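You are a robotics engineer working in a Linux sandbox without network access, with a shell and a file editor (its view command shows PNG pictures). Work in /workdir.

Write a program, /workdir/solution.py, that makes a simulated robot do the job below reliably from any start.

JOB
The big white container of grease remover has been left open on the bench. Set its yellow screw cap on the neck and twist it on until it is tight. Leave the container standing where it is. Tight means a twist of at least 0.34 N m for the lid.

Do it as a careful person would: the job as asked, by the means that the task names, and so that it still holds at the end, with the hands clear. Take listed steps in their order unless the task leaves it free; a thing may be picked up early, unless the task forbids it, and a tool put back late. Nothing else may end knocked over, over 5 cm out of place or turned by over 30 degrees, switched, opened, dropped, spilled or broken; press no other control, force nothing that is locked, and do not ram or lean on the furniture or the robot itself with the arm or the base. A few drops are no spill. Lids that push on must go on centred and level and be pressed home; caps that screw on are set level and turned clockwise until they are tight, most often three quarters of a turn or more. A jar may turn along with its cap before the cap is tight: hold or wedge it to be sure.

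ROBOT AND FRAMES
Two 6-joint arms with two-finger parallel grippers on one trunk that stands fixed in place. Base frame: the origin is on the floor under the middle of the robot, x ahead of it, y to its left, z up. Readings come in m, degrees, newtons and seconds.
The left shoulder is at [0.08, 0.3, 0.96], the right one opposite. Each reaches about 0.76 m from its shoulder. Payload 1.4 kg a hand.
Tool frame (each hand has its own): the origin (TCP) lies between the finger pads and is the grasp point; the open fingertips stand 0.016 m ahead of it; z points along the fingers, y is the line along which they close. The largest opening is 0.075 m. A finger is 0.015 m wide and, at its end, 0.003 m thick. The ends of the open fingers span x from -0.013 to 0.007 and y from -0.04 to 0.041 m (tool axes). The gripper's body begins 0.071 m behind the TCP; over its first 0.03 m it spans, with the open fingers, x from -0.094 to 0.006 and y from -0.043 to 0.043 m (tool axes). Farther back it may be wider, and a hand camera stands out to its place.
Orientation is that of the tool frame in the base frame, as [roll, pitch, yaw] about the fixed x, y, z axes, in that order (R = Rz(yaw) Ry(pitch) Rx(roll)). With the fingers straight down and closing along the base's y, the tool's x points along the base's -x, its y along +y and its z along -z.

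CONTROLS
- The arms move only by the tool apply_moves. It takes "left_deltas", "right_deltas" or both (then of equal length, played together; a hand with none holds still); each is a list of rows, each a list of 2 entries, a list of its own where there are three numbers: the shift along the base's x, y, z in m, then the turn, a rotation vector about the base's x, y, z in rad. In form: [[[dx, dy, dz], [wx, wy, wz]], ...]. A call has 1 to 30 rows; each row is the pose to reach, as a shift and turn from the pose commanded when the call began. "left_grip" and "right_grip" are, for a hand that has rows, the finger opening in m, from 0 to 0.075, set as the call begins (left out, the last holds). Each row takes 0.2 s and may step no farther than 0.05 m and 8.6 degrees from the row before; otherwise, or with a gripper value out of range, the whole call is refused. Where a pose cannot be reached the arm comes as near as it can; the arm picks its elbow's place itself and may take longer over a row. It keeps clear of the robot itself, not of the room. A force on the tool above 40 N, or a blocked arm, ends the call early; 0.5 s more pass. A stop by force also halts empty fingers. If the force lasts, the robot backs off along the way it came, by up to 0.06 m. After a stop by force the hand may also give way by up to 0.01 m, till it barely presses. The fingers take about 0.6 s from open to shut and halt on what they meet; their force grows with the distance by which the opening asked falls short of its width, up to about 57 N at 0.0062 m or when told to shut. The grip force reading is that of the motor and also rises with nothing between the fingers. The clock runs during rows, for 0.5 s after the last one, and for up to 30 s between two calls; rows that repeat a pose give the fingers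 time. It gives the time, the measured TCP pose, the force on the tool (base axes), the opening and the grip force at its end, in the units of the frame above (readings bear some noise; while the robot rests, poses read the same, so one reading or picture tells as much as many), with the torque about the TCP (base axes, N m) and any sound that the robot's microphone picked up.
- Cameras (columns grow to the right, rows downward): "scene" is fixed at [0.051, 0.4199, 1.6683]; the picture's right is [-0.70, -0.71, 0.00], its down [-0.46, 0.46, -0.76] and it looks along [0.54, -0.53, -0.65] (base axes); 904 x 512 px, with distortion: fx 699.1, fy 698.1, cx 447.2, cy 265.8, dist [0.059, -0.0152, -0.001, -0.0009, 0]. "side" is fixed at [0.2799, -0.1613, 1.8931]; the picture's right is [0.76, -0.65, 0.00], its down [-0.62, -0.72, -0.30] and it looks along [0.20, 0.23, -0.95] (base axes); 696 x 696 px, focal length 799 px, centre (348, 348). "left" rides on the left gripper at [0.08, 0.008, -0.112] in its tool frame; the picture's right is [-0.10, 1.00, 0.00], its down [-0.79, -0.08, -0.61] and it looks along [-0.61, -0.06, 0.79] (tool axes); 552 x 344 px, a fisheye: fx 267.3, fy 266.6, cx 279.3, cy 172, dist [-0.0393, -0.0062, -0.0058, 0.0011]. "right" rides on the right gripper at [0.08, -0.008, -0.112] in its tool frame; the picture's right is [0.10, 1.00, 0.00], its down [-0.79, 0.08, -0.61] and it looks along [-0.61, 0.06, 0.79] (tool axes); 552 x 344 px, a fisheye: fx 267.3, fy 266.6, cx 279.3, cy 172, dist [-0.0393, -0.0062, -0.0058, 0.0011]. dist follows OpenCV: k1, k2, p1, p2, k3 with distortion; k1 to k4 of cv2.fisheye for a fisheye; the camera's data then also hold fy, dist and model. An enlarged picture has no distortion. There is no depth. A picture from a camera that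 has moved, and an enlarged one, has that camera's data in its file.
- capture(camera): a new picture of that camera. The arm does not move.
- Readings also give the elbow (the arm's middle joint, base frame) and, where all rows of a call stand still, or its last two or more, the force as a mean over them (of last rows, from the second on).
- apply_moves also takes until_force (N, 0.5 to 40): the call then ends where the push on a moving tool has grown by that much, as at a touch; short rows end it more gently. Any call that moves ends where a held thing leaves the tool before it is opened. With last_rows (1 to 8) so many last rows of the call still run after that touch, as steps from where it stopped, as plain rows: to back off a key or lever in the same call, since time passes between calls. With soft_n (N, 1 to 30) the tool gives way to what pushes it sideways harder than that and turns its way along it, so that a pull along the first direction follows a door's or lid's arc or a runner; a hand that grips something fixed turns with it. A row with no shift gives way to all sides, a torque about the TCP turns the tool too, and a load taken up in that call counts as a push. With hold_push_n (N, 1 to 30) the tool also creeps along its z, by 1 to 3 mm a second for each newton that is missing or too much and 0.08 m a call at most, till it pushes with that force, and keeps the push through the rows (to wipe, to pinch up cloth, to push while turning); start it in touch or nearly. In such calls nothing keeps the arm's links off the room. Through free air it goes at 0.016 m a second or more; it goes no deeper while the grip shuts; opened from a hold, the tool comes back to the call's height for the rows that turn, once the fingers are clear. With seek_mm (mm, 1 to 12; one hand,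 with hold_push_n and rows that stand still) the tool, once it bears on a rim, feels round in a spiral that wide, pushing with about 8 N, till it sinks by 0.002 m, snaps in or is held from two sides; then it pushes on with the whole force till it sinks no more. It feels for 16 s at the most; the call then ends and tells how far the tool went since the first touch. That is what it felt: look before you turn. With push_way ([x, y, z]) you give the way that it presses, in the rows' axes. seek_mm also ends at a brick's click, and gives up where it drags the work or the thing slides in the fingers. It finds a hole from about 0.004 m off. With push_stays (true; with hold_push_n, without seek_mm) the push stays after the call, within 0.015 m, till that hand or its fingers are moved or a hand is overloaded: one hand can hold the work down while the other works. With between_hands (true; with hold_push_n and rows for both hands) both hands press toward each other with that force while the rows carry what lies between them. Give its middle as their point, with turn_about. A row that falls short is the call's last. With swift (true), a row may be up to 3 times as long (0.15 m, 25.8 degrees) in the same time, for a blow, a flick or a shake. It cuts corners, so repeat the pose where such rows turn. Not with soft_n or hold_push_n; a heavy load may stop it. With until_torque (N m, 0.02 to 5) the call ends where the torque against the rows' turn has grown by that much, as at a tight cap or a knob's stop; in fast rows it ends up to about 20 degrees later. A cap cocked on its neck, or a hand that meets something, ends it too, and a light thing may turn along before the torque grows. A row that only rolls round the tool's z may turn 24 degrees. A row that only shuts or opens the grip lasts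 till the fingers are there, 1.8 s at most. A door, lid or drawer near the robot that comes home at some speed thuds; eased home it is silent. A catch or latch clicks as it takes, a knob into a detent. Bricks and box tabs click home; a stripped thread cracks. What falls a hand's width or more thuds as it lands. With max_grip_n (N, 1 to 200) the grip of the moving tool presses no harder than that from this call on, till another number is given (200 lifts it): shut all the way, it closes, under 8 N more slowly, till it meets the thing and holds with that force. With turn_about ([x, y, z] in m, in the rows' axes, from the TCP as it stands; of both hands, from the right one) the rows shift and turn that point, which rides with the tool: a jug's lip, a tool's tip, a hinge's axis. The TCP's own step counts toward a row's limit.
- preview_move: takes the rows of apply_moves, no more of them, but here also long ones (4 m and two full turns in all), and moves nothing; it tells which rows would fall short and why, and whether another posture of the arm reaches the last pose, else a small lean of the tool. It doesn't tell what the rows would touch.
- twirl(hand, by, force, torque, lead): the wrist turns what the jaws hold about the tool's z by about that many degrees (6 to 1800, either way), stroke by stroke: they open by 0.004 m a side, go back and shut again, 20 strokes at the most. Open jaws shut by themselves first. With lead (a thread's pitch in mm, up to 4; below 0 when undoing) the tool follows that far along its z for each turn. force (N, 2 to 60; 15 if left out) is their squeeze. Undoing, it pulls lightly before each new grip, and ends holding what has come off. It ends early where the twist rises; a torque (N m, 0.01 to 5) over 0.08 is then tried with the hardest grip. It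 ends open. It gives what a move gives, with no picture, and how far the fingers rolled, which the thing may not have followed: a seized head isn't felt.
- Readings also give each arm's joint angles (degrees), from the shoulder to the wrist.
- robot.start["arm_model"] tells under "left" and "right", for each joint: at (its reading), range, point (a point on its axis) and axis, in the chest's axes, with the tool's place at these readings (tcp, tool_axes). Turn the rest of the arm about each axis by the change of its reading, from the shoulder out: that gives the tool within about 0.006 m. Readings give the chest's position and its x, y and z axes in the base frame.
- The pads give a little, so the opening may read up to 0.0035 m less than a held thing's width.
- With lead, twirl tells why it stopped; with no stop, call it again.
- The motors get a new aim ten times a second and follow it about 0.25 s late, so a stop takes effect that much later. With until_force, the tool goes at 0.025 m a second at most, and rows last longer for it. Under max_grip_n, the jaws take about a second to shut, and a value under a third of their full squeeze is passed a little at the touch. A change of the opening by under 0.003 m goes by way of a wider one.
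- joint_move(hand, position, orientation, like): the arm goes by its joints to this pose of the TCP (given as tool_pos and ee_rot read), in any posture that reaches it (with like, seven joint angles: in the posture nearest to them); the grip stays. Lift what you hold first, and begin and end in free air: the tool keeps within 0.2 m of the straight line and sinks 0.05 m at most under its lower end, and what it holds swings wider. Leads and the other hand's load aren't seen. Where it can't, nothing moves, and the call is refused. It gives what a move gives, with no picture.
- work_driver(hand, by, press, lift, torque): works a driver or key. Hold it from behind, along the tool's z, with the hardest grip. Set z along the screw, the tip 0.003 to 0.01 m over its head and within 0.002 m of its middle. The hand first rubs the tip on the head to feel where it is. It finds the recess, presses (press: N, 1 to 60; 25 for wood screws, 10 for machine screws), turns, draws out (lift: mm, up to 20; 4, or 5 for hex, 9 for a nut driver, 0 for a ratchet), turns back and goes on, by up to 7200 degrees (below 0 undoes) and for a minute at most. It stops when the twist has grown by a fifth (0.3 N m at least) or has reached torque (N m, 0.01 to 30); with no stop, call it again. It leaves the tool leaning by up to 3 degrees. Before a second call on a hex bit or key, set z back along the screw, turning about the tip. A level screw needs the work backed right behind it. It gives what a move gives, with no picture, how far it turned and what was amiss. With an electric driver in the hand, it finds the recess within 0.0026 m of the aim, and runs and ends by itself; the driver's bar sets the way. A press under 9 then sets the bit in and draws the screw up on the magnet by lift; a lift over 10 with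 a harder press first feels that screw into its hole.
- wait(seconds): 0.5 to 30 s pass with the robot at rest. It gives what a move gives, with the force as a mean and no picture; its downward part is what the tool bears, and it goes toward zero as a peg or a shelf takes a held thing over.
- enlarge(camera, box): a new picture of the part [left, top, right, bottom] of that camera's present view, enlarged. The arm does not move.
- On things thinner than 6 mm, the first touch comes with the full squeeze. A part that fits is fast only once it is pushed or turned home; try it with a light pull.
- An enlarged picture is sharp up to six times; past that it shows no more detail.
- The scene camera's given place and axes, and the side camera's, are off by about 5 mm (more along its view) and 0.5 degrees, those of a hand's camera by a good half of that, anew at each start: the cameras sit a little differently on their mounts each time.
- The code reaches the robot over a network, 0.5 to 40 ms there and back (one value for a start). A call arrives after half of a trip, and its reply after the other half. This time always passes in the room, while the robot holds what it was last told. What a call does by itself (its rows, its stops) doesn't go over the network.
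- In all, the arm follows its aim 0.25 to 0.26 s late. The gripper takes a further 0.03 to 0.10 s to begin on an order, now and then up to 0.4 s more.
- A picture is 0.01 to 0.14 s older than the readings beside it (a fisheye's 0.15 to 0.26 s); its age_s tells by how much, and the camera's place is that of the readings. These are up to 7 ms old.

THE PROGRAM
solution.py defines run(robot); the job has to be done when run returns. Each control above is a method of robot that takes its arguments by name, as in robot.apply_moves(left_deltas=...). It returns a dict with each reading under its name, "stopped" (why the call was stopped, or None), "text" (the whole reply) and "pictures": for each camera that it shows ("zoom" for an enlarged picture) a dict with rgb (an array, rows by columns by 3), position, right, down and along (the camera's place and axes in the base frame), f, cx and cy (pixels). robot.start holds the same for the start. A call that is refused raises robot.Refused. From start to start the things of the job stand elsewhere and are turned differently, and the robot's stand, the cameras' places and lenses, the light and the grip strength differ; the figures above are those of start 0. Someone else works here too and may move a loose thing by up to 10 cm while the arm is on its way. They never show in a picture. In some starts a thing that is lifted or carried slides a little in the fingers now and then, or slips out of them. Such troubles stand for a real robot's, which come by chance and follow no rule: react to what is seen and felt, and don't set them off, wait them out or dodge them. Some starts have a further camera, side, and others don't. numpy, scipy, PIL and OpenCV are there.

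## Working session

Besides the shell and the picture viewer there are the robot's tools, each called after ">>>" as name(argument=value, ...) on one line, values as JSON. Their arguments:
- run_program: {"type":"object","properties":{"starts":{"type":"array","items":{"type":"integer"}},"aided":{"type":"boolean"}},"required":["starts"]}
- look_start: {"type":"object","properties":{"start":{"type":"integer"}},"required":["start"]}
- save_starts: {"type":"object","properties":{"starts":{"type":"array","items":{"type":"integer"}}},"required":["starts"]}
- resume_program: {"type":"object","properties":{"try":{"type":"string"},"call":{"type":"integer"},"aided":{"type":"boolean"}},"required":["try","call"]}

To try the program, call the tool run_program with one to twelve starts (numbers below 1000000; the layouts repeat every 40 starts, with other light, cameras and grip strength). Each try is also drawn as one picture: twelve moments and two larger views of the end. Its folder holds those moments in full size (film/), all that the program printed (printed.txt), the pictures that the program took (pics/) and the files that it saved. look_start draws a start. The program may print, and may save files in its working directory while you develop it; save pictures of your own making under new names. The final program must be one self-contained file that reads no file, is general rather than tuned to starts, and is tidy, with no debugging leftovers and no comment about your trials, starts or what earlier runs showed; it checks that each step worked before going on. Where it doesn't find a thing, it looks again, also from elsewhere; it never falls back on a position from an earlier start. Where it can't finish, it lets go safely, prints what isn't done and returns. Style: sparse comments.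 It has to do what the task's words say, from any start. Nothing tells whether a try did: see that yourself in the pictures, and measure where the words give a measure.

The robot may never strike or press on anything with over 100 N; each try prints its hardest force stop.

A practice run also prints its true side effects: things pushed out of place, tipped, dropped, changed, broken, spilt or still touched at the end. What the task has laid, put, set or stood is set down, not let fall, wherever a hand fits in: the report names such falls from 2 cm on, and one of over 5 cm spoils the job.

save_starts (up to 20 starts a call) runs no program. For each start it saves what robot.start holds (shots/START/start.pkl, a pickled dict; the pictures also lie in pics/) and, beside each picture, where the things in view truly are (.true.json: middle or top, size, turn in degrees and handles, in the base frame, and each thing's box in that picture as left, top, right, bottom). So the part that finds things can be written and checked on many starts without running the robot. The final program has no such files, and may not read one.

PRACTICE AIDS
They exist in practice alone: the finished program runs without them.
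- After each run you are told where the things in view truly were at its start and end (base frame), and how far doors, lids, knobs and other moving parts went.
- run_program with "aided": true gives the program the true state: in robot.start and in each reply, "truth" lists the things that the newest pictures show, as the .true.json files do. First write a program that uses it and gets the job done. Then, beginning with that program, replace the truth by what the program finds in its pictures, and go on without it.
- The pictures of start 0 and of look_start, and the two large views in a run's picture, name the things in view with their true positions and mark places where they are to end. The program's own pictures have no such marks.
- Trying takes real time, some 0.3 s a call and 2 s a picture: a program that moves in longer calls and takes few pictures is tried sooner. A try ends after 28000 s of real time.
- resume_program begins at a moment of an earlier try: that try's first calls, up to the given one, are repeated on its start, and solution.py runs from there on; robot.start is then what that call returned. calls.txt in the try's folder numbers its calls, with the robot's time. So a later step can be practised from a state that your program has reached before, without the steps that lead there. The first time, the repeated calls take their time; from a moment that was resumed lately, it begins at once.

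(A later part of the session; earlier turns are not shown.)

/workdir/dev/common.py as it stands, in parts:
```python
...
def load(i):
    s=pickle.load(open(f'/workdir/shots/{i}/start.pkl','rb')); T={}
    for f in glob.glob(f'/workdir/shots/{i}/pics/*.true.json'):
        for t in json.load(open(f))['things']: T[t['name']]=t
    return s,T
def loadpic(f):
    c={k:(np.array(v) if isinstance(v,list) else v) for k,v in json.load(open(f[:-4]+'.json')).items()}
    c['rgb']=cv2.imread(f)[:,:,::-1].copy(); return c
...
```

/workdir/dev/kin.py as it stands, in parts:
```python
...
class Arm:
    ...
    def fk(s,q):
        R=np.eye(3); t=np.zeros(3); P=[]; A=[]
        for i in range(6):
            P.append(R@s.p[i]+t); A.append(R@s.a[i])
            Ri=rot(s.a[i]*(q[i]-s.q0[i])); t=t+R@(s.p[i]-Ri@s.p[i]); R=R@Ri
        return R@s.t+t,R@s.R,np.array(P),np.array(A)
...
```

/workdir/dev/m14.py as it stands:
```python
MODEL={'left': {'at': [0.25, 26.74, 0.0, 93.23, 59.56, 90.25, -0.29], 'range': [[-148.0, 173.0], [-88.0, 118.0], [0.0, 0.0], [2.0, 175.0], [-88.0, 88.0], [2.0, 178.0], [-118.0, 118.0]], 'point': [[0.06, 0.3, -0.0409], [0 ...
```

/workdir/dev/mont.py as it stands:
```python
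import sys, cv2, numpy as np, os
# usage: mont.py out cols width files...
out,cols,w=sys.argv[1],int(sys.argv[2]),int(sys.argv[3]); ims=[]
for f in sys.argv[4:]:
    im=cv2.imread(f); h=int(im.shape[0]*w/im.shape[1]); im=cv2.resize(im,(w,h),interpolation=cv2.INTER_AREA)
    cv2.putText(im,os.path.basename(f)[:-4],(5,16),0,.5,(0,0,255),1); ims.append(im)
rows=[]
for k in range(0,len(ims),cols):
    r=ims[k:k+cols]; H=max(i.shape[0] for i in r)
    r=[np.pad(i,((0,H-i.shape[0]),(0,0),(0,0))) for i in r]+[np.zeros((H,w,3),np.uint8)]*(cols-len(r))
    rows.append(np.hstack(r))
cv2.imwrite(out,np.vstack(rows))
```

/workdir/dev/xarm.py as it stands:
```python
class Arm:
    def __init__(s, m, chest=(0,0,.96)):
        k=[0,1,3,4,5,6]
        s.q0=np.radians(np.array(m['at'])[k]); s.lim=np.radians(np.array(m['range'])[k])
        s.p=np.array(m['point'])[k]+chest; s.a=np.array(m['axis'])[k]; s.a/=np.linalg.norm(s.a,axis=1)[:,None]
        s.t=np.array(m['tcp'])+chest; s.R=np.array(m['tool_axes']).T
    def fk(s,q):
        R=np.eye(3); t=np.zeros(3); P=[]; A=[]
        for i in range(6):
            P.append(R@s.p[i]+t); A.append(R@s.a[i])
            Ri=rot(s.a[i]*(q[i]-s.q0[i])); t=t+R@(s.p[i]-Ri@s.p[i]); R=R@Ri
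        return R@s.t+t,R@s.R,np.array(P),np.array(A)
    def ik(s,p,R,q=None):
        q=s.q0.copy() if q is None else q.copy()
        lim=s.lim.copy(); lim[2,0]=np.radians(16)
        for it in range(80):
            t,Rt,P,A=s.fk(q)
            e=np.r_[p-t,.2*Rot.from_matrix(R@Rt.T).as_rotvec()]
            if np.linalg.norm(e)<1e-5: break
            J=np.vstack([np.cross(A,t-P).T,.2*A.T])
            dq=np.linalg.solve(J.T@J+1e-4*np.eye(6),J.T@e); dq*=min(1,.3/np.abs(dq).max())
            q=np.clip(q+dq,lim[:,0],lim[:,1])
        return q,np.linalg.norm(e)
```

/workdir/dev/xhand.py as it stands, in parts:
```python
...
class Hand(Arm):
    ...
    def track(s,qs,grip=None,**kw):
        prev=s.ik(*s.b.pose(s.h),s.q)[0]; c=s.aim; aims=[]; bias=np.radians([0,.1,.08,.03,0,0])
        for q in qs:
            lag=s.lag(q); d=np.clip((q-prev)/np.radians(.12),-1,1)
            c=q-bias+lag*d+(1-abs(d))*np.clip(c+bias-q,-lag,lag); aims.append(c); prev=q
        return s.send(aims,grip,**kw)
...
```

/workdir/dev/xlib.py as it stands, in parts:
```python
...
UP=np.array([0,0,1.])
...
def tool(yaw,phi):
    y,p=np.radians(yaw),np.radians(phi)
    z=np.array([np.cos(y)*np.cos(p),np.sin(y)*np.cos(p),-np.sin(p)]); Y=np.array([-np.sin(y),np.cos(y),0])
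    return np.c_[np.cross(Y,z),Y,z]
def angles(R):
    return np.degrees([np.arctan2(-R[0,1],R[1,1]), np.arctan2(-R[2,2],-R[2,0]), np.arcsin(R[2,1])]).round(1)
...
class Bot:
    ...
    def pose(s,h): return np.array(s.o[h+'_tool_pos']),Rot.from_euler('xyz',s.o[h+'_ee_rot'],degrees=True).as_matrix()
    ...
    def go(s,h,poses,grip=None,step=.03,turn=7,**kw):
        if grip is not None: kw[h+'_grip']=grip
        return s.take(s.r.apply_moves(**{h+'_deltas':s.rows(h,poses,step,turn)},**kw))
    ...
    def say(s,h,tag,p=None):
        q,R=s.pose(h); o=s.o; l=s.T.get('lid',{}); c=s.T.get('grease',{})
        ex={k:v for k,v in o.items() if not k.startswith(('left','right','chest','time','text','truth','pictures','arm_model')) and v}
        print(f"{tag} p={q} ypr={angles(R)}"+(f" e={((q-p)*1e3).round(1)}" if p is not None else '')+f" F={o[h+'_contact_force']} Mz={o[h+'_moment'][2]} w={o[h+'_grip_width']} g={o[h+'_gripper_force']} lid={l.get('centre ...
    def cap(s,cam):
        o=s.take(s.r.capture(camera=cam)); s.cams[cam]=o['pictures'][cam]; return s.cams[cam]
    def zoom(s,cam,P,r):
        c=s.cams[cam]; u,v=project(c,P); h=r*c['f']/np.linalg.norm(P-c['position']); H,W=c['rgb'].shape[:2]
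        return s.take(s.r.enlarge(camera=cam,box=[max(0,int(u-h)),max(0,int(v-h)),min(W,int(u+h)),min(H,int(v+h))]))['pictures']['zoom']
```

>>> save_starts(starts=[5041,7082,9123,11164,13205,15246,317287,419328,521369,923410])

```text
shots/5041: start.pkl, pics/000_scene.true.json, pics/000_right.true.json, pics/000_left.true.json, pics/000_side.true.json
shots/7082: start.pkl, pics/000_scene.true.json, pics/000_right.true.json, pics/000_left.true.json, pics/000_side.true.json
shots/9123: start.pkl, pics/000_scene.true.json, pics/000_right.true.json, pics/000_left.true.json, pics/000_side.true.json
shots/11164: start.pkl, pics/000_scene.true.json, pics/000_right.true.json, pics/000_left.true.json, pics/000_side.true.json
shots/13205: start.pkl, pics/000_scene.true.json, pics/000_right.true.json, pics/000_left.true.json, pics/000_side.true.json
shots/15246: start.pkl, pics/000_scene.true.json, pics/000_right.true.json, pics/000_left.true.json, pics/000_side.true.json
shots/317287: start.pkl, pics/000_scene.true.json, pics/000_right.true.json, pics/000_left.true.json, pics/000_side.true.json
shots/419328: start.pkl, pics/000_scene.true.json, pics/000_right.true.json, pics/000_left.true.json, pics/000_side.true.json
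shots/521369: start.pkl, pics/000_scene.true.json, pics/000_right.true.json, pics/000_left.true.json, pics/000_side.true.json
shots/923410: start.pkl, pics/000_scene.true.json, pics/000_right.true.json, pics/000_left.true.json, pics/000_side.true.json
```

```bash
cd /workdir/dev; cat > obs0.py <<'E'
from kin import *
import time
np.set_printoptions(precision=3,suppress=True,linewidth=200)
s=pickle.load(open('/workdir/shots/14/start.pkl','rb'))
def fkv(A,Q):
    n=len(Q); R=np.tile(np.eye(3),(n,1,1)); t=np.zeros((n,3)); P=[]
    for i in range(6):
        P.append(R@A.p[i]+t); Ri=Rot.from_rotvec(np.outer(Q[:,i]-A.q0[i],A.a[i])).as_matrix()
        t=t+np.einsum('nij,nj->ni',R,A.p[i]-Ri@A.p[i]); R=R@Ri
    return R@A.t+t,R@A.R,np.stack(P,1)
rng=np.random.default_rng(0)
for h,n in (('left',[.611,.083,1.083]),('right',[.611,.083,1.083]),('right',[.754,.102,1.083]),('right',[.688,.312,1.083]),('left',[.656,-.075,1.083])):
    A=Arm(s['arm_model'][h]); c=s['pictures'][h]; p0,R0,_,_=A.fk(A.q0)
    cp=R0.T@(c['position']-p0); cR=R0.T@np.c_[c['right'],c['down'],c['along']]
    lo=np.radians([-70,-50,22,-84,8,-114]); hi=np.radians([70,70,150,84,172,114])
    Q=rng.uniform(lo,hi,(400000,6)); p,R,P=fkv(A,Q); C=p+R@cp
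    d=np.einsum('nji,nj->ni',R@cR,n-C); D=np.linalg.norm(d,axis=1)
    ax=np.degrees(np.arctan2(d[:,0],d[:,2])); ay=np.degrees(np.arctan2(d[:,1],d[:,2]))
    el=np.degrees(np.arcsin((C[:,2]-n[2])/D)); other=np.array([.06,.3 if h=='right' else -.3]); a=np.arctan2(*(n[:2]-other)[::-1])
    az=np.abs(np.degrees(np.arctan2(*(n-C).T[1::-1])-a))
    ok=(abs(ax)<30)&(ay>-28)&(ay<-12)&(np.linalg.norm(p-n,axis=1)>.17)&(p[:,2]>1.1)
    print(h,n,ok.sum())
    for e0 in (15,25,35,45):
        m=ok&(el>e0)
        if m.any(): k=np.flatnonzero(m)[np.argmax(az[m]-50*D[m])]; print('  el>',e0,'az',az[k].round(),'D',D[k].round(2),'el',el[k].round(),C[k],p[k],np.degrees(Q[k]).round(1).tolist())
E
python3 obs0.py
```

```text
left [0.611, 0.083, 1.083] 3148
  el> 15 az 121.0 D 0.36 el 27.0 [0.588 0.404 1.248] [0.575 0.267 1.249] [-12.6, 13.2, 80.9, -1.7, 17.7, -85.7]
  el> 25 az 121.0 D 0.36 el 27.0 [0.588 0.404 1.248] [0.575 0.267 1.249] [-12.6, 13.2, 80.9, -1.7, 17.7, -85.7]
  el> 35 az 109.0 D 0.39 el 36.0 [0.522 0.388 1.316] [0.521 0.252 1.291] [-9.3, 15.5, 45.5, 62.3, 31.0, -109.9]
  el> 45 az 101.0 D 0.35 el 49.0 [0.518 0.292 1.343] [0.534 0.176 1.27 ] [11.0, 19.7, 36.7, 68.3, 65.8, -113.4]
right [0.611, 0.083, 1.083] 3322
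  el> 15 az 128.0 D 0.35 el 21.0 [ 0.705 -0.232  1.208] [ 0.632 -0.114  1.214] [2.6, 47.0, 55.9, -57.5, 9.0, -45.3]
  el> 25 az 115.0 D 0.32 el 39.0 [ 0.628 -0.162  1.282] [ 0.589 -0.032  1.251] [16.9, 39.3, 25.7, 47.5, 39.3, -105.1]
  el> 35 az 115.0 D 0.32 el 39.0 [ 0.628 -0.162  1.282] [ 0.589 -0.032  1.251] [16.9, 39.3, 25.7, 47.5, 39.3, -105.1]
  el> 45 az 62.0 D 0.36 el 47.0 [ 0.423 -0.077  1.352] [0.458 0.023 1.263] [49.8, 29.1, 27.1, 67.2, 108.9, -98.9]
right [0.754, 0.102, 1.083] 4621
  el> 15 az 106.0 D 0.29 el 20.0 [ 0.752 -0.171  1.182] [ 0.697 -0.046  1.157] [9.7, 65.5, 30.3, -22.7, 18.8, -94.7]
  el> 25 az 98.0 D 0.42 el 27.0 [ 0.705 -0.271  1.275] [ 0.678 -0.139  1.244] [2.9, 50.1, 23.1, 25.5, 26.6, -109.7]
  el> 35 az 74.0 D 0.49 el 35.0 [ 0.542 -0.237  1.368] [ 0.575 -0.107  1.334] [17.9, 15.1, 57.6, 22.4, 67.3, -104.8]
right [0.688, 0.312, 1.083] 4218
  el> 15 az 89.0 D 0.35 el 19.0 [ 0.69  -0.016  1.196] [0.644 0.114 1.201] [28.3, 61.0, 32.4, -21.9, 44.7, -86.2]
  el> 25 az 82.0 D 0.49 el 27.0 [ 0.633 -0.119  1.308] [0.602 0.011 1.272] [20.2, 32.8, 57.7, -4.9, 38.7, -111.7]
  el> 35 az 47.0 D 0.56 el 36.0 [ 0.381 -0.028  1.411] [0.4   0.095 1.349] [57.8, 25.7, 26.7, 52.4, 102.4, -106.9]
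left [0.656, -0.075, 1.083] 3924
  el> 15 az 124.0 D 0.3 el 24.0 [0.717 0.189 1.202] [0.646 0.074 1.172] [6.4, 48.5, 46.9, 1.6, 8.6, -112.9]
  el> 25 az 115.0 D 0.42 el 26.0 [0.687 0.297 1.267] [0.632 0.17  1.26 ] [-2.6, 39.9, 58.5, -47.7, 11.0, -60.7]
  el> 35 az 93.0 D 0.34 el 35.0 [0.568 0.192 1.283] [0.573 0.075 1.21 ] [21.6, 23.7, 50.3, 48.4, 69.3, -111.8]
  el> 45 az 66.0 D 0.33 el 47.0 [0.499 0.082 1.322] [ 0.514 -0.023  1.234] [40.4, 31.8, 30.2, 60.9, 92.3, -107.9]
```

```bash
cd /workdir; cat >> dev/xhand.py <<'E'
    def goq(s,q,**kw):
        q0=s.q; n=int(np.abs(q-q0).max()/np.radians(5))+1
        return s.track([q0+(q-q0)*k/n for k in range(1,n+1)],**kw)
E
cat > dev/e5.py <<'E'
def run(robot):
    b=Bot(robot); h='right'; H=Hand(b,h,MODEL[h],[0.6044294037586394, 0.7113505293498219, 0.9522867533980208, 0.05429824709090498, 1.5661566552478834, -0.004415249266785821])
    L=Hand(b,'left',MODEL['left']); log=[]
    L.goq(np.radians([-9.3, 15.5, 45.5, 62.3, 31.0, -109.9]))
    n=np.array([.611,.083,1.083]); yaw=34.8
    H.go([(n+[-.09,-.06,.06],tool(yaw,8))])
    b.cap('side'); b.cap('left'); b.cap('scene')
    z=[b.zoom(c,n+.01*UP,.05) for c in ('left','side','scene')]; log.append(dict(z=z,lid=b.T['lid']))
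    H.go([(n+.04*UP,tool(yaw,8))])
    for dy in (25,0,-25,0,25):
        H.go([(n+[.004,-.004,.012],tool(yaw+dy,8))],settle=1); b.say(h,'hover')
        z=[b.zoom(c,n+.01*UP,.05) for c in ('left','side')]; log.append(dict(z=z,lid=b.T['lid'],pose=b.pose(h)))
    H.go([(n+[.004,-.004,.012],tool(yaw+25,8))])
    print(H.aim.tolist())
    pickle.dump(log,open('obs.pkl','wb'))
E
cat dev/xlib.py dev/xarm.py dev/xhand.py dev/m14.py dev/e5.py > solution.py
```

```text
(no output)
```

>>> resume_program(try="runs/007_start14", call=53, aided=true)

```text
start 14: the program ran to its end; ended at 58 s after 27 calls; force stops 0; side effects: degreaser/cap is still touched; picture: runs/010_start14/film.png
truly, at the start (base frame, m): grease remover container middle [0.611, 0.083, 0.941], turned -128.0 degrees; lid middle [0.54, -0.09, 0.811], turned -90.0 degrees; tool drawer middle [0.653, -0.13, 0.687], slid to 0.0 (shut 0.0, open 0.36)
truly, at the end (base frame, m): grease remover container middle [0.611, 0.083, 0.941], turned -128.0 degrees; lid middle [0.61, 0.085, 1.103], turned -47.0 degrees; height gauge lever middle [0.898, 0.007, 0.938], turned to -0.0 degrees (shut 0.0, open 60.0); gauge platen middle [0.9, 0.05, 0.838], slid to -0.0 (shut 0.0, open 0.055); height gauge middle [0.92, 0.05, 0.905], turned -90.0 degrees; inspection pad middle [0.812, -0.15, 0.804], turned -87.0 degrees
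truly, parts that move: tool drawer slides from 0 (shut) to 360 (open) mm: 0 at the start, 0 to 0 on the way, 0 at the end; height gauge lever turns from 0 (shut) to 60 (open) degrees: -0 at the start, -0 to -0 on the way, -0 at the end; gauge platen slides from 0 (shut) to 55 (open) mm: -0 at the start, -0 to -0 on the way, -0 at the end
hover p=[0.6146 0.0791 1.0959] ypr=[59.8  8.   0.1] F=[-7.7 -2.6 -2.5] Mz=-0.01 w=0.0469 g=24.8 lid=[0.61 0.085 1.104] y-47.0 t5 jug=[0.611 0.083] y-128.0 t0 
hover p=[0.6146 0.0789 1.0931] ypr=[35.   8.4 -0.1] F=[0.0 -0.3 -0.9] Mz=0.01 w=0.0469 g=25.1 lid=[0.611 0.082 1.102] y-72.0 t4 jug=[0.611 0.083] y-128.0 t0 
hover p=[0.6144 0.0793 1.0945] ypr=[ 9.9  7.9 -0.1] F=[-6.9 -7.3 -3.3] Mz=0.05 w=0.0469 g=25.5 lid=[0.611 0.081 1.103] y-97.0 t3 jug=[0.611 0.083] y-128.0 t0 
hover p=[0.6153 0.079  1.0957] ypr=[34.6  8.   0.2] F=[10.6 7.2 2.2] Mz=-0.04 w=0.0469 g=24.9 lid=[0.611 0.084 1.104] y-73.0 t4 jug=[0.611 0.083] y-128.0 t0 
hover p=[0.6148 0.0786 1.0944] ypr=[59.7  8.1  0.2] F=[-3.7 -1.6 1.5] Mz=-0.1 w=0.0469 g=24.9 lid=[0.61 0.085 1.103] y-47.0 t5 jug=[0.611 0.083] y-128.0 t0 
[0.46853812132145733, 0.8155444240048698, 0.8774737069650609, 0.05098278785150532, 0.999671937199903, -0.09389267196811978]
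```

```bash
cd /workdir; P=$(ls -d runs/009*)/pics; tail -2 $P/../calls.txt; F=($(ls $P/*.png)); echo ${#F[@]}; python3 dev/mont.py dev/v.png 4 450 ${F[-15]} ${F[-13]} ${F[-12]} ${F[-11]} ${F[-10]} ${F[-8]} ${F[-6]} ${F[-9]}
```

```text
0ls: cannot access 'runs/009*': No such file or directory
tail: cannot open '/pics/../calls.txt' for reading: No such file or directory
ls: cannot access '/pics/*.png': No such file or directory
bash: F: bad array subscript
bash: F: bad array subscript
bash: F: bad array subscript
bash: F: bad array subscript
bash: F: bad array subscript
bash: F: bad array subscript
bash: F: bad array subscript
bash: F: bad array subscript
Traceback (most recent call last):
  File "/workdir/dev/mont.py", line 12, in <module>
    cv2.imwrite(out,np.vstack(rows))
                    ~~~~~~~~~^^^^^^
ValueError: need at least one array to concatenate
```

View /workdir/dev/v.png

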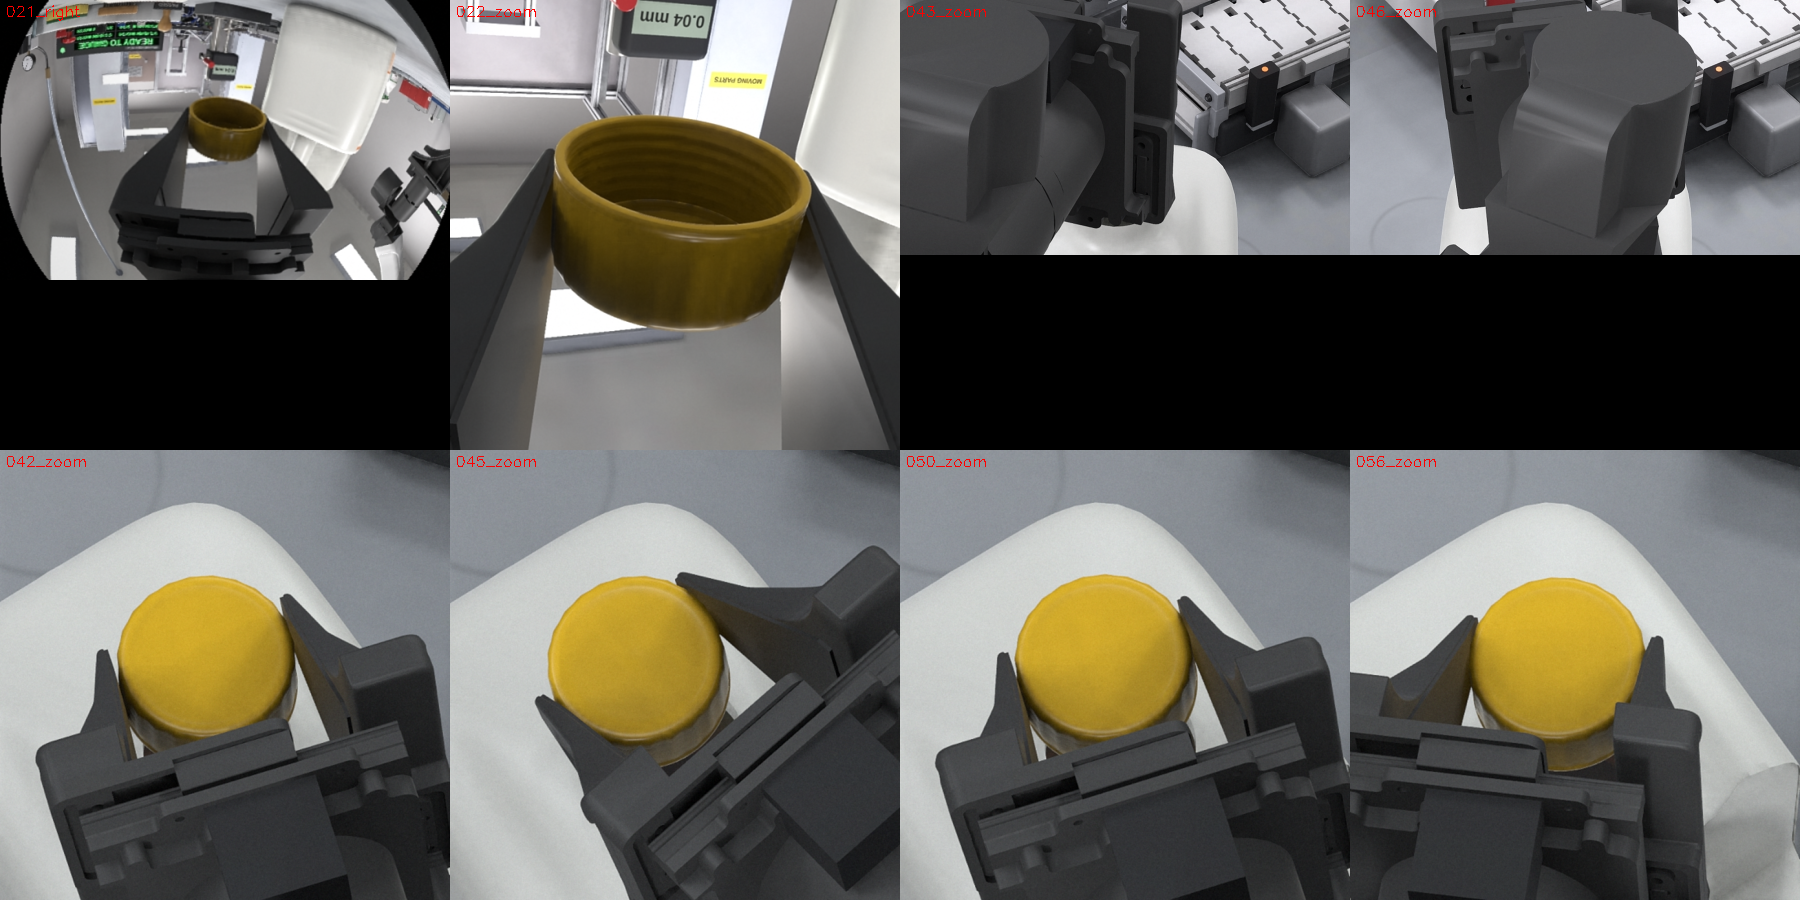

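```bash
cd /workdir; P=runs/010_start14/pics; tail -2 $P/../calls.txt; F=($(ls $P/*.png)); echo ${#F[@]}; python3 dev/mont.py dev/v.png 4 450 ${F[-15]} ${F[-13]} ${F[-12]} ${F[-11]} ${F[-10]} ${F[-8]} ${F[-6]} ${F[-9]}
```

```text
79 56.9 s enlarge
80 57.6 s apply_moves
16
```

View /workdir/dev/v.png

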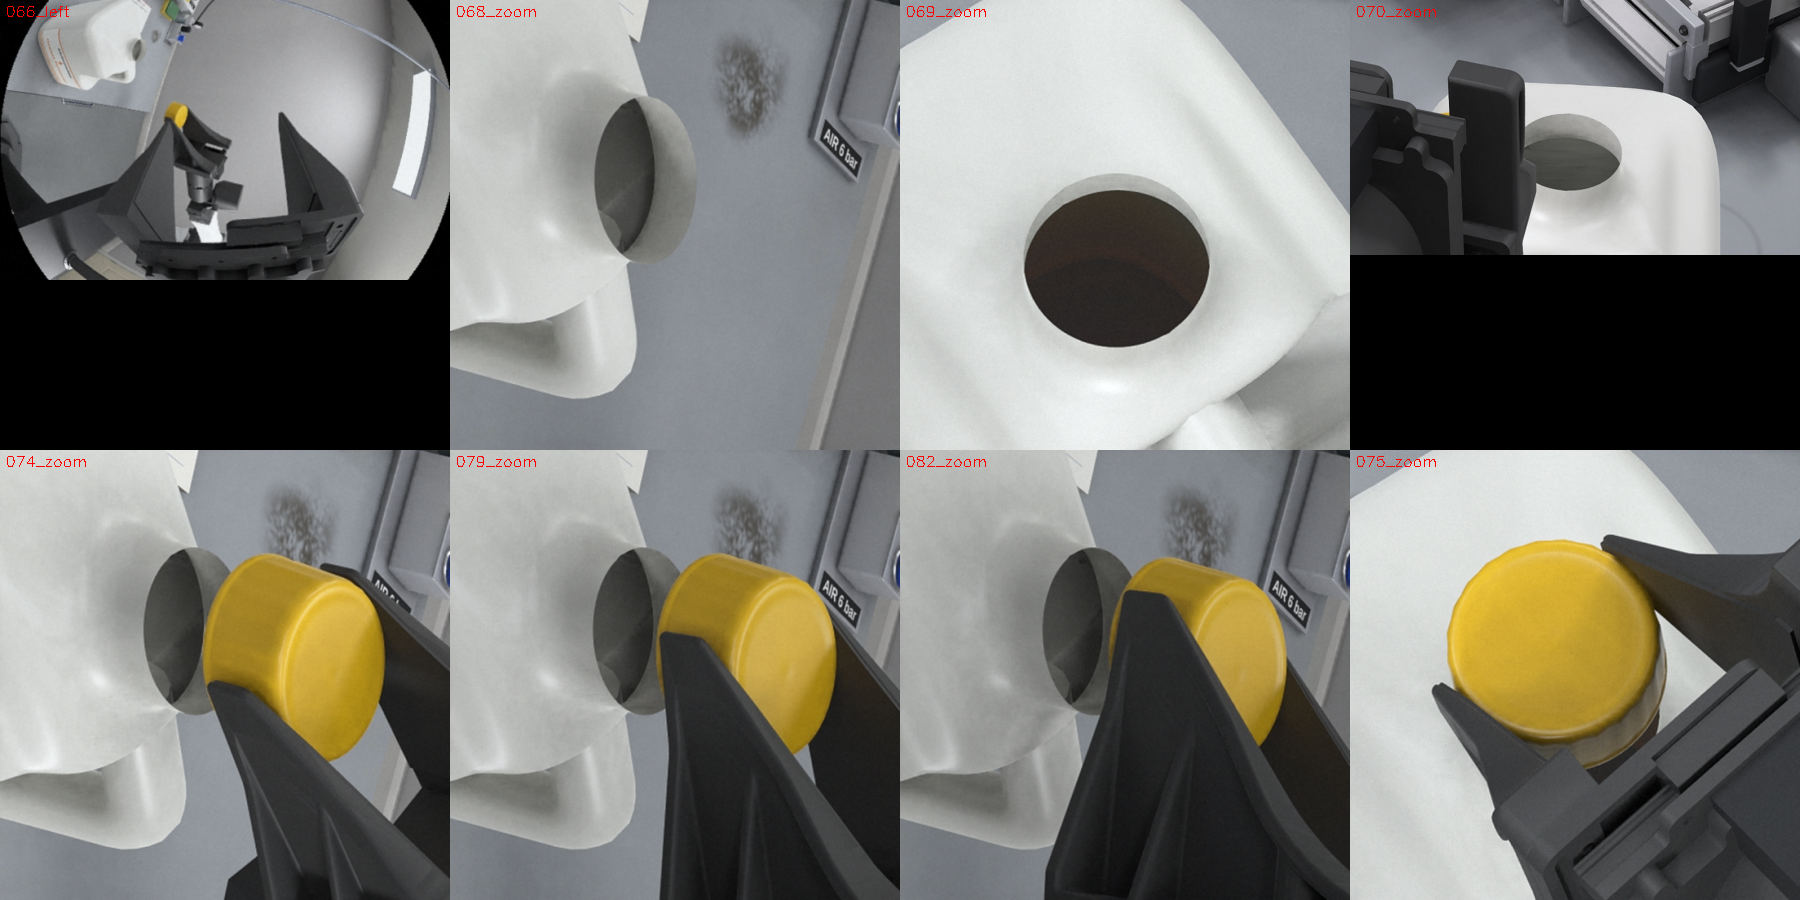

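```bash
mkdir -p /workdir/src; cd /workdir/src; cat > 10_base.py <<'E'
"""Screw the yellow cap onto the grease remover container.

The neck is too high and far for a grip from above, so the cap is held from the side. The hand
camera then hangs below the fingers, which is why the cap is first set down near the bench's edge.
The free hand's camera watches the neck while the cap is seated and turned stroke by stroke.
"""
import cv2
import numpy as np
from scipy.ndimage import map_coordinates
from scipy.optimize import least_squares
from scipy.spatial.transform import Rotation

UP = np.array([0.0, 0.0, 1.0])
BENCH_Z = 0.80
JUG_HALF = np.array([0.0925, 0.064])
JUG_HEIGHT = 0.283
RIM_Z = BENCH_Z + JUG_HEIGHT
NECK_RADIUS = 0.0205
NECK_WALL = 0.0095
CAP_RADIUS = 0.024
CAP_HEIGHT = 0.022
WIDE_OPEN = 0.075


class Trouble(Exception):
    """The job cannot go on."""


def norm(v):
    return np.linalg.norm(v, axis=-1)


def unit(v):
    return v / (norm(v)[..., None] + 1e-12)


def rot(vector):
    return Rotation.from_rotvec(vector).as_matrix()


def rotvec(matrix):
    return Rotation.from_matrix(matrix).as_rotvec()


def turn_between(a, b):
    axis = np.cross(a, b)
    return rot(unit(axis) * np.arctan2(norm(axis), a @ b))


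def tilt_of(axis):
    return np.degrees(np.arccos(np.clip(axis[2], -1, 1)))


def heading(degrees):
    return np.array([np.cos(np.radians(degrees)), np.sin(np.radians(degrees)), 0.0])


def tool_axes(yaw, pitch):
    """Fingers along the heading yaw, dipped by pitch, closing level, camera below."""
    z = heading(yaw) * np.cos(np.radians(pitch)) - UP * np.sin(np.radians(pitch))
    y = heading(yaw + 90)
    return np.column_stack([np.cross(y, z), y, z])


def circle(axis, count):
    u = unit(np.cross(axis, [0.0, 1.0, 0.0] if abs(axis[1]) < 0.9 else [1.0, 0.0, 0.0]))
    a = np.linspace(0, 2 * np.pi, count, endpoint=False)[:, None]
    return np.cos(a) * u + np.sin(a) * np.cross(axis, u)


def tipped(axis, lean):
    """The axis leant by two small angles."""
    return unit(axis + lean @ circle(axis, 4)[:2])


E
cat > 20_view.py <<'E'
class View:
    """A picture and the camera that took it."""

    def __init__(self, picture):
        self.rgb = np.asarray(picture["rgb"])
        self.pos = np.array(picture["position"], float)
        self.axes = Rotation.from_matrix(np.column_stack([picture[k] for k in ("right", "down", "along")])).as_matrix()
        self.focal = np.array([picture["f"], picture.get("fy", picture["f"])], float)
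        self.centre = np.array([picture["cx"], picture["cy"]], float)
        self.dist = picture.get("dist")
        self.fisheye = picture.get("model") == "fisheye"
        self.size = np.array(self.rgb.shape[1::-1])

    def project(self, points):
        d = (np.asarray(points) - self.pos) @ self.axes
        k = self.dist
        if self.fisheye:
            t = np.arctan2(norm(d[..., :2]), d[..., 2])[..., None]
            t = np.minimum(t, 1.4)
            xy = unit(d[..., :2]) * t * (1 + k[0] * t**2 + k[1] * t**4 + k[2] * t**6 + k[3] * t**8)
        else:
            xy = d[..., :2] / np.maximum(d[..., 2:], 1e-3)
            if k is not None:
                r = np.minimum((xy**2).sum(-1, keepdims=True), 2.0)
                skew = np.array([k[3], k[2]])
                xy = xy * (1 + k[0] * r + k[1] * r**2 + k[4] * r**3 + 2 * (xy @ skew)[..., None]) + r * skew
        return self.centre + self.focal * xy

    def rays(self, pixels):
        xy = (np.asarray(pixels, float) - self.centre) / self.focal
        if self.dist is not None:
            undistort = cv2.fisheye.undistortPoints if self.fisheye else cv2.undistortPoints
            xy = undistort(xy.reshape(-1, 1, 2), np.eye(3), np.array(self.dist, float)).reshape(xy.shape)
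        return unit(np.concatenate([xy, np.ones_like(xy[..., :1])], -1) @ self.axes.T)

    def on_level(self, pixels, z):
        ray = self.rays(pixels)
        return self.pos + ray * (z - self.pos[2]) / np.minimum(ray[..., 2:], -1e-3)

    def inside(self, pixels, margin=0):
        return ((pixels >= margin) & (pixels <= self.size - 1 - margin)).all(-1)

    def pixel_size(self, point):
        return norm(point - self.pos) / self.focal[0]

    def grey(self, blur):
        return cv2.GaussianBlur(self.rgb.mean(2, dtype=np.float32), (0, 0), blur)


def sample(image, pixels):
    return map_coordinates(image, [pixels[..., 1], pixels[..., 0]], order=1, mode="nearest")


def peak_offsets(response, steps):
    """Centre of the highest peak in each row, and its height."""
    top = response.max(1, keepdims=True)
    near = np.abs(steps - steps[response.argmax(1)][:, None]) <= 3
    weight = np.maximum(response - 0.5 * top, 0) * near + 1e-12
    return (weight * steps).sum(1) / weight.sum(1), top[:, 0]


E
cat > 30_neck.py <<'E'
def neck_outline(view, centre, axis, count=120):
    """Pixels and outward normals of the rim and of the inner wall's lower edge, with the side
    (1 near, -1 far) on which each point lies."""
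    ring = circle(axis, count)
    side = ring @ unit(np.cross(axis, np.cross(view.pos - centre, axis)))
    pixels, normals = [], []
    for drop in (0.0, NECK_WALL):
        uv = view.project(centre - drop * axis + NECK_RADIUS * ring)
        tangent = unit(np.roll(uv, -1, 0) - np.roll(uv, 1, 0))
        normal = tangent[:, ::-1] * [1, -1]
        pixels.append(uv)
        normals.append(normal * np.sign((normal * (uv - uv.mean(0))).sum()))
    sight = unit(view.pos - centre) @ axis
    hidden = min(0.9, 0.15 + NECK_WALL * np.sqrt(1 - sight**2) / max(sight, 0.1) / (2 * NECK_RADIUS))
    seen = np.concatenate([np.ones(count, bool), side < -hidden])
    dark_inside = np.concatenate([side > 0.1, np.ones(count, bool)])
    return np.vstack(pixels), np.vstack(normals), seen, dark_inside


def fit_neck(view, guess, reach, free_tilt=False):
    """Middle and axis of the neck's mouth as this view has them, and the share of its outline found."""
    pixel = view.pixel_size(guess)
    blur = max(1.0, 0.0009 / pixel)
    grad = np.gradient(np.log(view.grey(blur) + 25))[::-1]
    soft = np.hypot(*grad) + 0.03 / blur
    uv, normals, seen, dark = neck_outline(view, guess, UP, 60)
    uv, normals, dark = uv[seen], normals[seen], dark[seen]
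    span = np.arange(-reach / pixel, reach / pixel, blur * 0.8)
    shifts = np.stack(np.meshgrid(span, span), -1).reshape(-1, 2)
    shifts = shifts[view.inside(uv.mean(0) + shifts, 0.6 * NECK_RADIUS / pixel)]
    if not len(shifts):
        return guess, UP, 0.0
    at = np.clip(np.rint(uv + shifts[:, None]), 0, view.size - 1).astype(int)
    along = sum((g / soft)[at[..., 1], at[..., 0]] * n for g, n in zip(grad, normals.T))
    shift = shifts[np.where(dark, along, 0.5 * np.abs(along)).sum(1).argmax()]
    start = view.pos + view.rays(view.project(guess) + shift) * norm(guess - view.pos)

    grey = np.log(view.grey(1.0) + 25)
    sight = unit(start - view.pos)
    stiffness = 1 / np.radians(6.0 if free_tilt else 0.15)
    x = np.zeros(5)
    for window in (0.003, 0.002, 0.0012, 0.0008):
        uv, normals, seen, dark = neck_outline(view, start + x[:3], tipped(UP, x[3:]))
        steps = np.arange(-1, 1.001, 0.05) * max(window / pixel, 2.5)
        slope = np.gradient(sample(grey, uv[:, None] + steps[:, None] * normals[:, None]), steps, axis=1)
        offset, strength = peak_offsets(np.where(dark[:, None], slope, np.abs(slope)), steps)
        found = uv + offset[:, None] * normals
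        weight = seen * view.inside(uv) * np.clip(strength / 0.03, 0, 1)

        def misfit(y):
            model = neck_outline(view, start + y[:3], tipped(UP, y[3:]))[0]
            return ((found - model) * normals).sum(1) * pixel / 0.0002

        x = least_squares(lambda y: np.r_[misfit(y) * weight, y[3:] * stiffness, y[:3] @ sight / 0.02], x,
                          x_scale=[0.001] * 3 + [0.03] * 2, loss="soft_l1", max_nfev=15).x
    good = (np.abs(misfit(x)) < max(2.0, pixel / 0.0003)) & (weight > 0.3)
    return start + x[:3], tipped(UP, x[3:]), good[seen].mean()


E
cat > 40_cap.py <<'E'
CAP_PROFILE = np.array([[0.0212, 0.011], [0.0222, 0.0107], [0.0229, 0.0100], [0.0232, 0.009],
                        [0.0240, -0.0105], [0.0236, -0.011]])
BEARINGS = circle(UP, 144)[:, :2]


def yellowness(rgb):
    """Saturation of what has the cap's hue, with the picture's colour cast taken out."""
    image = cv2.GaussianBlur(rgb.astype(np.float32), (0, 0), 0.9)
    thin = image[::6, ::6].reshape(-1, 3)
    plain = thin[(np.ptp(thin, axis=1) < 0.3 * thin.max(1)) & (thin.min(1) > 40) & (thin.max(1) < 245)]
    if len(plain) > 50:
        image /= np.median(plain / plain.mean(1, keepdims=True), 0)
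    r, g, b = np.moveaxis(image, -1, 0)
    return (np.minimum(r, 1.7 * g - 0.7 * b) - b - 2 * np.maximum(g - r, 0)) / (r + 12)


def cap_outline(view, centre, reach):
    """Edge pixels and outward normals of the yellow patch near a point, or None."""
    yellow = yellowness(view.rgb)
    pixel = view.pixel_size(centre)
    count, labels, stats, middles = cv2.connectedComponentsWithStats((yellow > 0.22).astype(np.uint8))
    strong = np.bincount(labels[yellow > 0.5], minlength=count) * pixel**2
    apart = norm(middles - view.project(centre)) * pixel
    worth = strong * (apart < reach + CAP_RADIUS) / (1 + (apart / (reach + 0.01))**2)
    best = 1 + np.argmax(worth[1:]) if count > 1 else 0
    if not best or worth[best] <= 0 or strong[best] < 1.5e-4:
        return None
    contours = cv2.findContours((labels == best).astype(np.uint8), cv2.RETR_EXTERNAL, cv2.CHAIN_APPROX_NONE)[0]
    edge = max(contours, key=len)[:, 0].astype(float)
    gap = max(2, len(edge) // 90)
    normals = unit(np.roll(edge, -gap, 0) - np.roll(edge, gap, 0))[:, ::-1] * [-1, 1]
    keep = np.flatnonzero(view.inside(edge, 3))[::max(1, len(edge) // 240)]
    if len(keep) < 20:
        return None
    edge, normals = edge[keep], normals[keep]
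    steps = np.arange(-3.5, 3.51, 0.25)
    colour = cv2.GaussianBlur(view.rgb[..., 0].astype(np.float32) - view.rgb[..., 2], (0, 0), 0.9)
    slope = -np.gradient(sample(colour, edge[:, None] + steps[:, None] * normals[:, None]), axis=1)
    return edge + peak_offsets(slope, steps)[0][:, None] * normals, normals


def outside_cap(view, edge, centre, axis):
    """How far (m) each pixel lies outside the cap's silhouette, and the silhouette's normal there."""
    ring = circle(axis, 64)
    hull = view.project(centre + CAP_PROFILE[:, None, :1] * ring + CAP_PROFILE[:, None, 1:] * axis).reshape(-1, 2)
    beyond = edge @ BEARINGS.T - (hull @ BEARINGS.T).max(0)
    return beyond.max(1) * view.pixel_size(centre), BEARINGS[beyond.argmax(1)]


class CapFit:
    """The cap's pose that explains its outline in one or more views. Edges that lie inside the
    silhouette are taken for things in front of the cap."""

    def __init__(self, views, centre, axis=UP, reach=0.02, tilt_sd=10.0, place_sd=0.03):
        shots = [(view, cap_outline(view, centre, reach)) for view in views]
        shots = [(view, *outline) for view, outline in shots if outline]
        self.centre, self.axis, self.shares, self.error = centre, axis, [], np.full(5, np.inf)
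        self.ok = False
        if not shots:
            return
        prior = 1 / np.r_[[place_sd] * 3, [np.radians(tilt_sd)] * 2]
        x = np.zeros(5)
        for tolerance in (0.012, 0.005, 0.002, 0.001, 0.0006, 0.0004, 0.0004):
            def gaps(y):
                return [outside_cap(view, edge, centre + y[:3], tipped(axis, y[3:])) for view, edge, _ in shots]

            weights, hits = [], []
            for (gap, normal), (view, _, seen) in zip(gaps(x), shots):
                scale = max(tolerance, 0.8 * view.pixel_size(centre))
                facing = (normal * seen).sum(1) > (0.9 if tolerance < 0.003 else 0.0)
                trust = np.where(gap > 0, 1 / (1 + gap / scale), facing / (1 + (gap / scale)**2)**2)
                weights.append(np.sqrt(trust) * 0.3 / scale)
                hits.append(normal[facing & (np.abs(gap) < 1.3 * scale)])
            result = least_squares(lambda y: np.concatenate([g[0] * w for g, w in zip(gaps(y), weights)] + [y * prior]),
                                   x, x_scale=[0.001] * 3 + [0.03] * 2, max_nfev=6)
            x = result.x
        self.centre, self.axis = centre + x[:3], tipped(axis, x[3:])
        self.error = np.sqrt(np.diag(np.linalg.inv(result.jac.T @ result.jac)))
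        self.shares = [len(np.unique(np.arctan2(h[:, 1], h[:, 0]) // np.radians(15))) / 24 for h in hits]
        spill = max((gap > max(0.0015, 2 * view.pixel_size(centre))).mean() for (gap, _), (view, _, _) in zip(gaps(x), shots))
        self.ok = max(self.shares) > 0.35 and spill < 0.12


E
cd ../dev; cat > V.py <<'E'
import glob, pickle, json, time, sys
for _f in sorted(glob.glob('/workdir/src/*.py')): exec(compile(open(_f).read(),_f,'exec'))
from common import load, loadpic
np.set_printoptions(precision=4,suppress=True,linewidth=200)
def crop(view,P,r,draws,S=400):
    u,v=view.project(P); h=r/view.pixel_size(P); k=S/(2*h)
    im=cv2.warpAffine(view.rgb,np.array([[k,0,-k*(u-h)],[0,k,-k*(v-h)]]),(S,S),flags=cv2.INTER_CUBIC)
    for pts,col in draws:
        for p in (pts-[u-h,v-h])*k: cv2.circle(im,(int(round(p[0])),int(round(p[1]))),1,col,-1)
    return im
def cap_pts(view,c,a):
    h=view.project(c+CAP_PROFILE[:,None,:1]*circle(a,64)+CAP_PROFILE[:,None,1:]*a).reshape(-1,2)
    return cv2.convexHull(h.astype(np.float32))[:,0]
def save(ims,cols,f='/workdir/dev/v.png'):
    ims=list(ims)+[np.zeros_like(ims[0])]*(-len(ims)%cols)
    cv2.imwrite(f,np.vstack([np.hstack(ims[k:k+cols]) for k in range(0,len(ims),cols)])[:,:,::-1])
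E
cat > t1.py <<'E'
from V import *
import V
log=pickle.load(open('../runs/010_start14/obs.pkl','rb')); n=np.array([.611,.083,1.083]); ims=[]
items=[(View(z),n,k==0) for k,z in enumerate(log[0]['z'])]+[(View(loadpic(f'../runs/003_start0/pics/{f}_zoom.png')),np.array([.601,.112,1.083]),False) for f in ('001','004')]
for wall in (.0085,.0095,.0105):
  V.NECK_WALL=wall
  for v,g,ft in items:
    t=time.time(); c,a,s=fit_neck(v,g,.04,ft); print(wall,(c-g)*1e3,'depth',((norm(c-v.pos)/norm(g-v.pos)-1)*100).round(2),np.degrees(a[:2]),round(s,2),round(time.time()-t,2))
    uv,_,seen,_=neck_outline(v,c,a)
    if wall==.0095: ims.append(crop(v,c,.028,[(uv[seen],(255,0,0))]))
V.NECK_WALL=.0095
for l in log[1:]:
    T=np.array(l['lid']['centre']); out=[]
    for z in l['z']:
        v=View(z); t=time.time(); f=CapFit([v],T); print('  ',(f.centre-T)*1e3,np.degrees(f.axis[:2]),l['lid']['tilt'],np.round(f.shares,2),f.ok,(f.error*[1e3,1e3,1e3,57,57]).round(1),round(time.time()-t,2))
        ims.append(crop(v,f.centre,.032,[(cap_pts(v,f.centre,f.axis),(255,0,0)),(cap_outline(v,T,.02)[0],(0,0,255))]))
save(ims[:10],5)
E
python3 t1.py
```

```text
0.0085 [11.6608 18.1056  2.2972] depth -3.07 [-4.5424 -3.067 ] 0.82 0.2
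0.0085 [-7.7899 -0.3469  9.1646] depth -0.9 [0.4963 0.0256] 0.95 0.16
0.0085 [ 0.5596  4.7537 -6.215 ] depth 0.77 [-0.3166  1.1884] 0.49 0.14
0.0085 [-11.5212   3.3198   4.5057] depth -1.35 [-0.1303  0.0547] 0.82 0.13
0.0085 [-13.3181  -3.4271   8.4487] depth -1.44 [1.3863 0.7253] 0.95 0.13
0.0095 [12.2615 16.9751 -0.1439] depth -2.43 [-3.2293 -7.2943] 0.69 0.15
0.0095 [-7.6134 -0.275   8.8605] depth -0.88 [-0.114  -0.1348] 0.95 0.13
0.0095 [-4.6578 -1.697   2.1226] depth -0.48 [0.033 0.28 ] 0.51 0.14
0.0095 [-11.3806   3.2221   4.3078] depth -1.32 [-0.0133  0.0698] 0.76 0.15
0.0095 [-12.4916  -2.6994   6.4352] depth -1.19 [0.534 0.143] 0.97 0.13
0.0105 [10.2583 21.975   4.696 ] depth -4.26 [-3.4989 -6.4451] 0.58 0.14
0.0105 [-6.2143  0.2598  5.245 ] depth -0.56 [-1.2309 -0.462 ] 0.95 0.13
0.0105 [-10.6269  -9.1954  11.3922] depth -1.89 [0.1631 0.6029] 0.69 0.13
0.0105 [-13.2004   4.2375   6.1889] depth -1.65 [ 0.5478 -0.0318] 0.81 0.13
0.0105 [-11.8697  -2.149    4.9462] depth -1.0 [-0.1224 -0.3315] 0.95 0.12
   [10.482  12.8255 13.3223] [-14.8512  11.4746] 5 [0.54] True [1.8 4.1 3.1 3.3 4. ] 0.07
   [-26.9475 -12.8803  83.7147] [  4.9778 -16.0889] 5 [0.38] True [ 5.1  2.  13.7  8.1  5.8] 0.08
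   [-4.2539 49.7652 43.2977] [-1.1391  8.4826] 4 [0.38] True [3.8 8.5 6.3 3.  4.5] 0.1
   [-32.4117 -11.7287  81.1252] [2.3825 8.7588] 4 [0.42] True [ 5.5  2.2 13.2  6.9  4.3] 0.09
   [-6.7612 55.0944 47.2611] [2.6261 8.7723] 3 [0.42] True [4.4 8.7 6.1 2.6 6.4] 0.09
   [-41.6275  -8.473  104.1328] [14.3088 -5.211 ] 3 [0.29] False [ 4.   1.5 10.5  7.1  3.3] 0.09
   [-4.8753 49.1231 43.0241] [-1.012   8.1066] 4 [0.38] True [3.9 8.5 6.3 2.9 4.4] 0.08
   [-31.9665 -11.4179  78.6433] [2.5783 9.0464] 4 [0.42] True [ 5.1  2.1 12.4  6.6  4.9] 0.09
   [ 1.0711 34.2847 31.1379] [-6.2666  6.4188] 5 [0.42] True [ 4.7 10.5  7.9  4.   4.8] 0.08
   [-32.4501 -15.2878  98.2389] [  4.2127 -15.6563] 5 [0.21] False [ 4.9  1.9 12.6  8.4  4.4] 0.09
```

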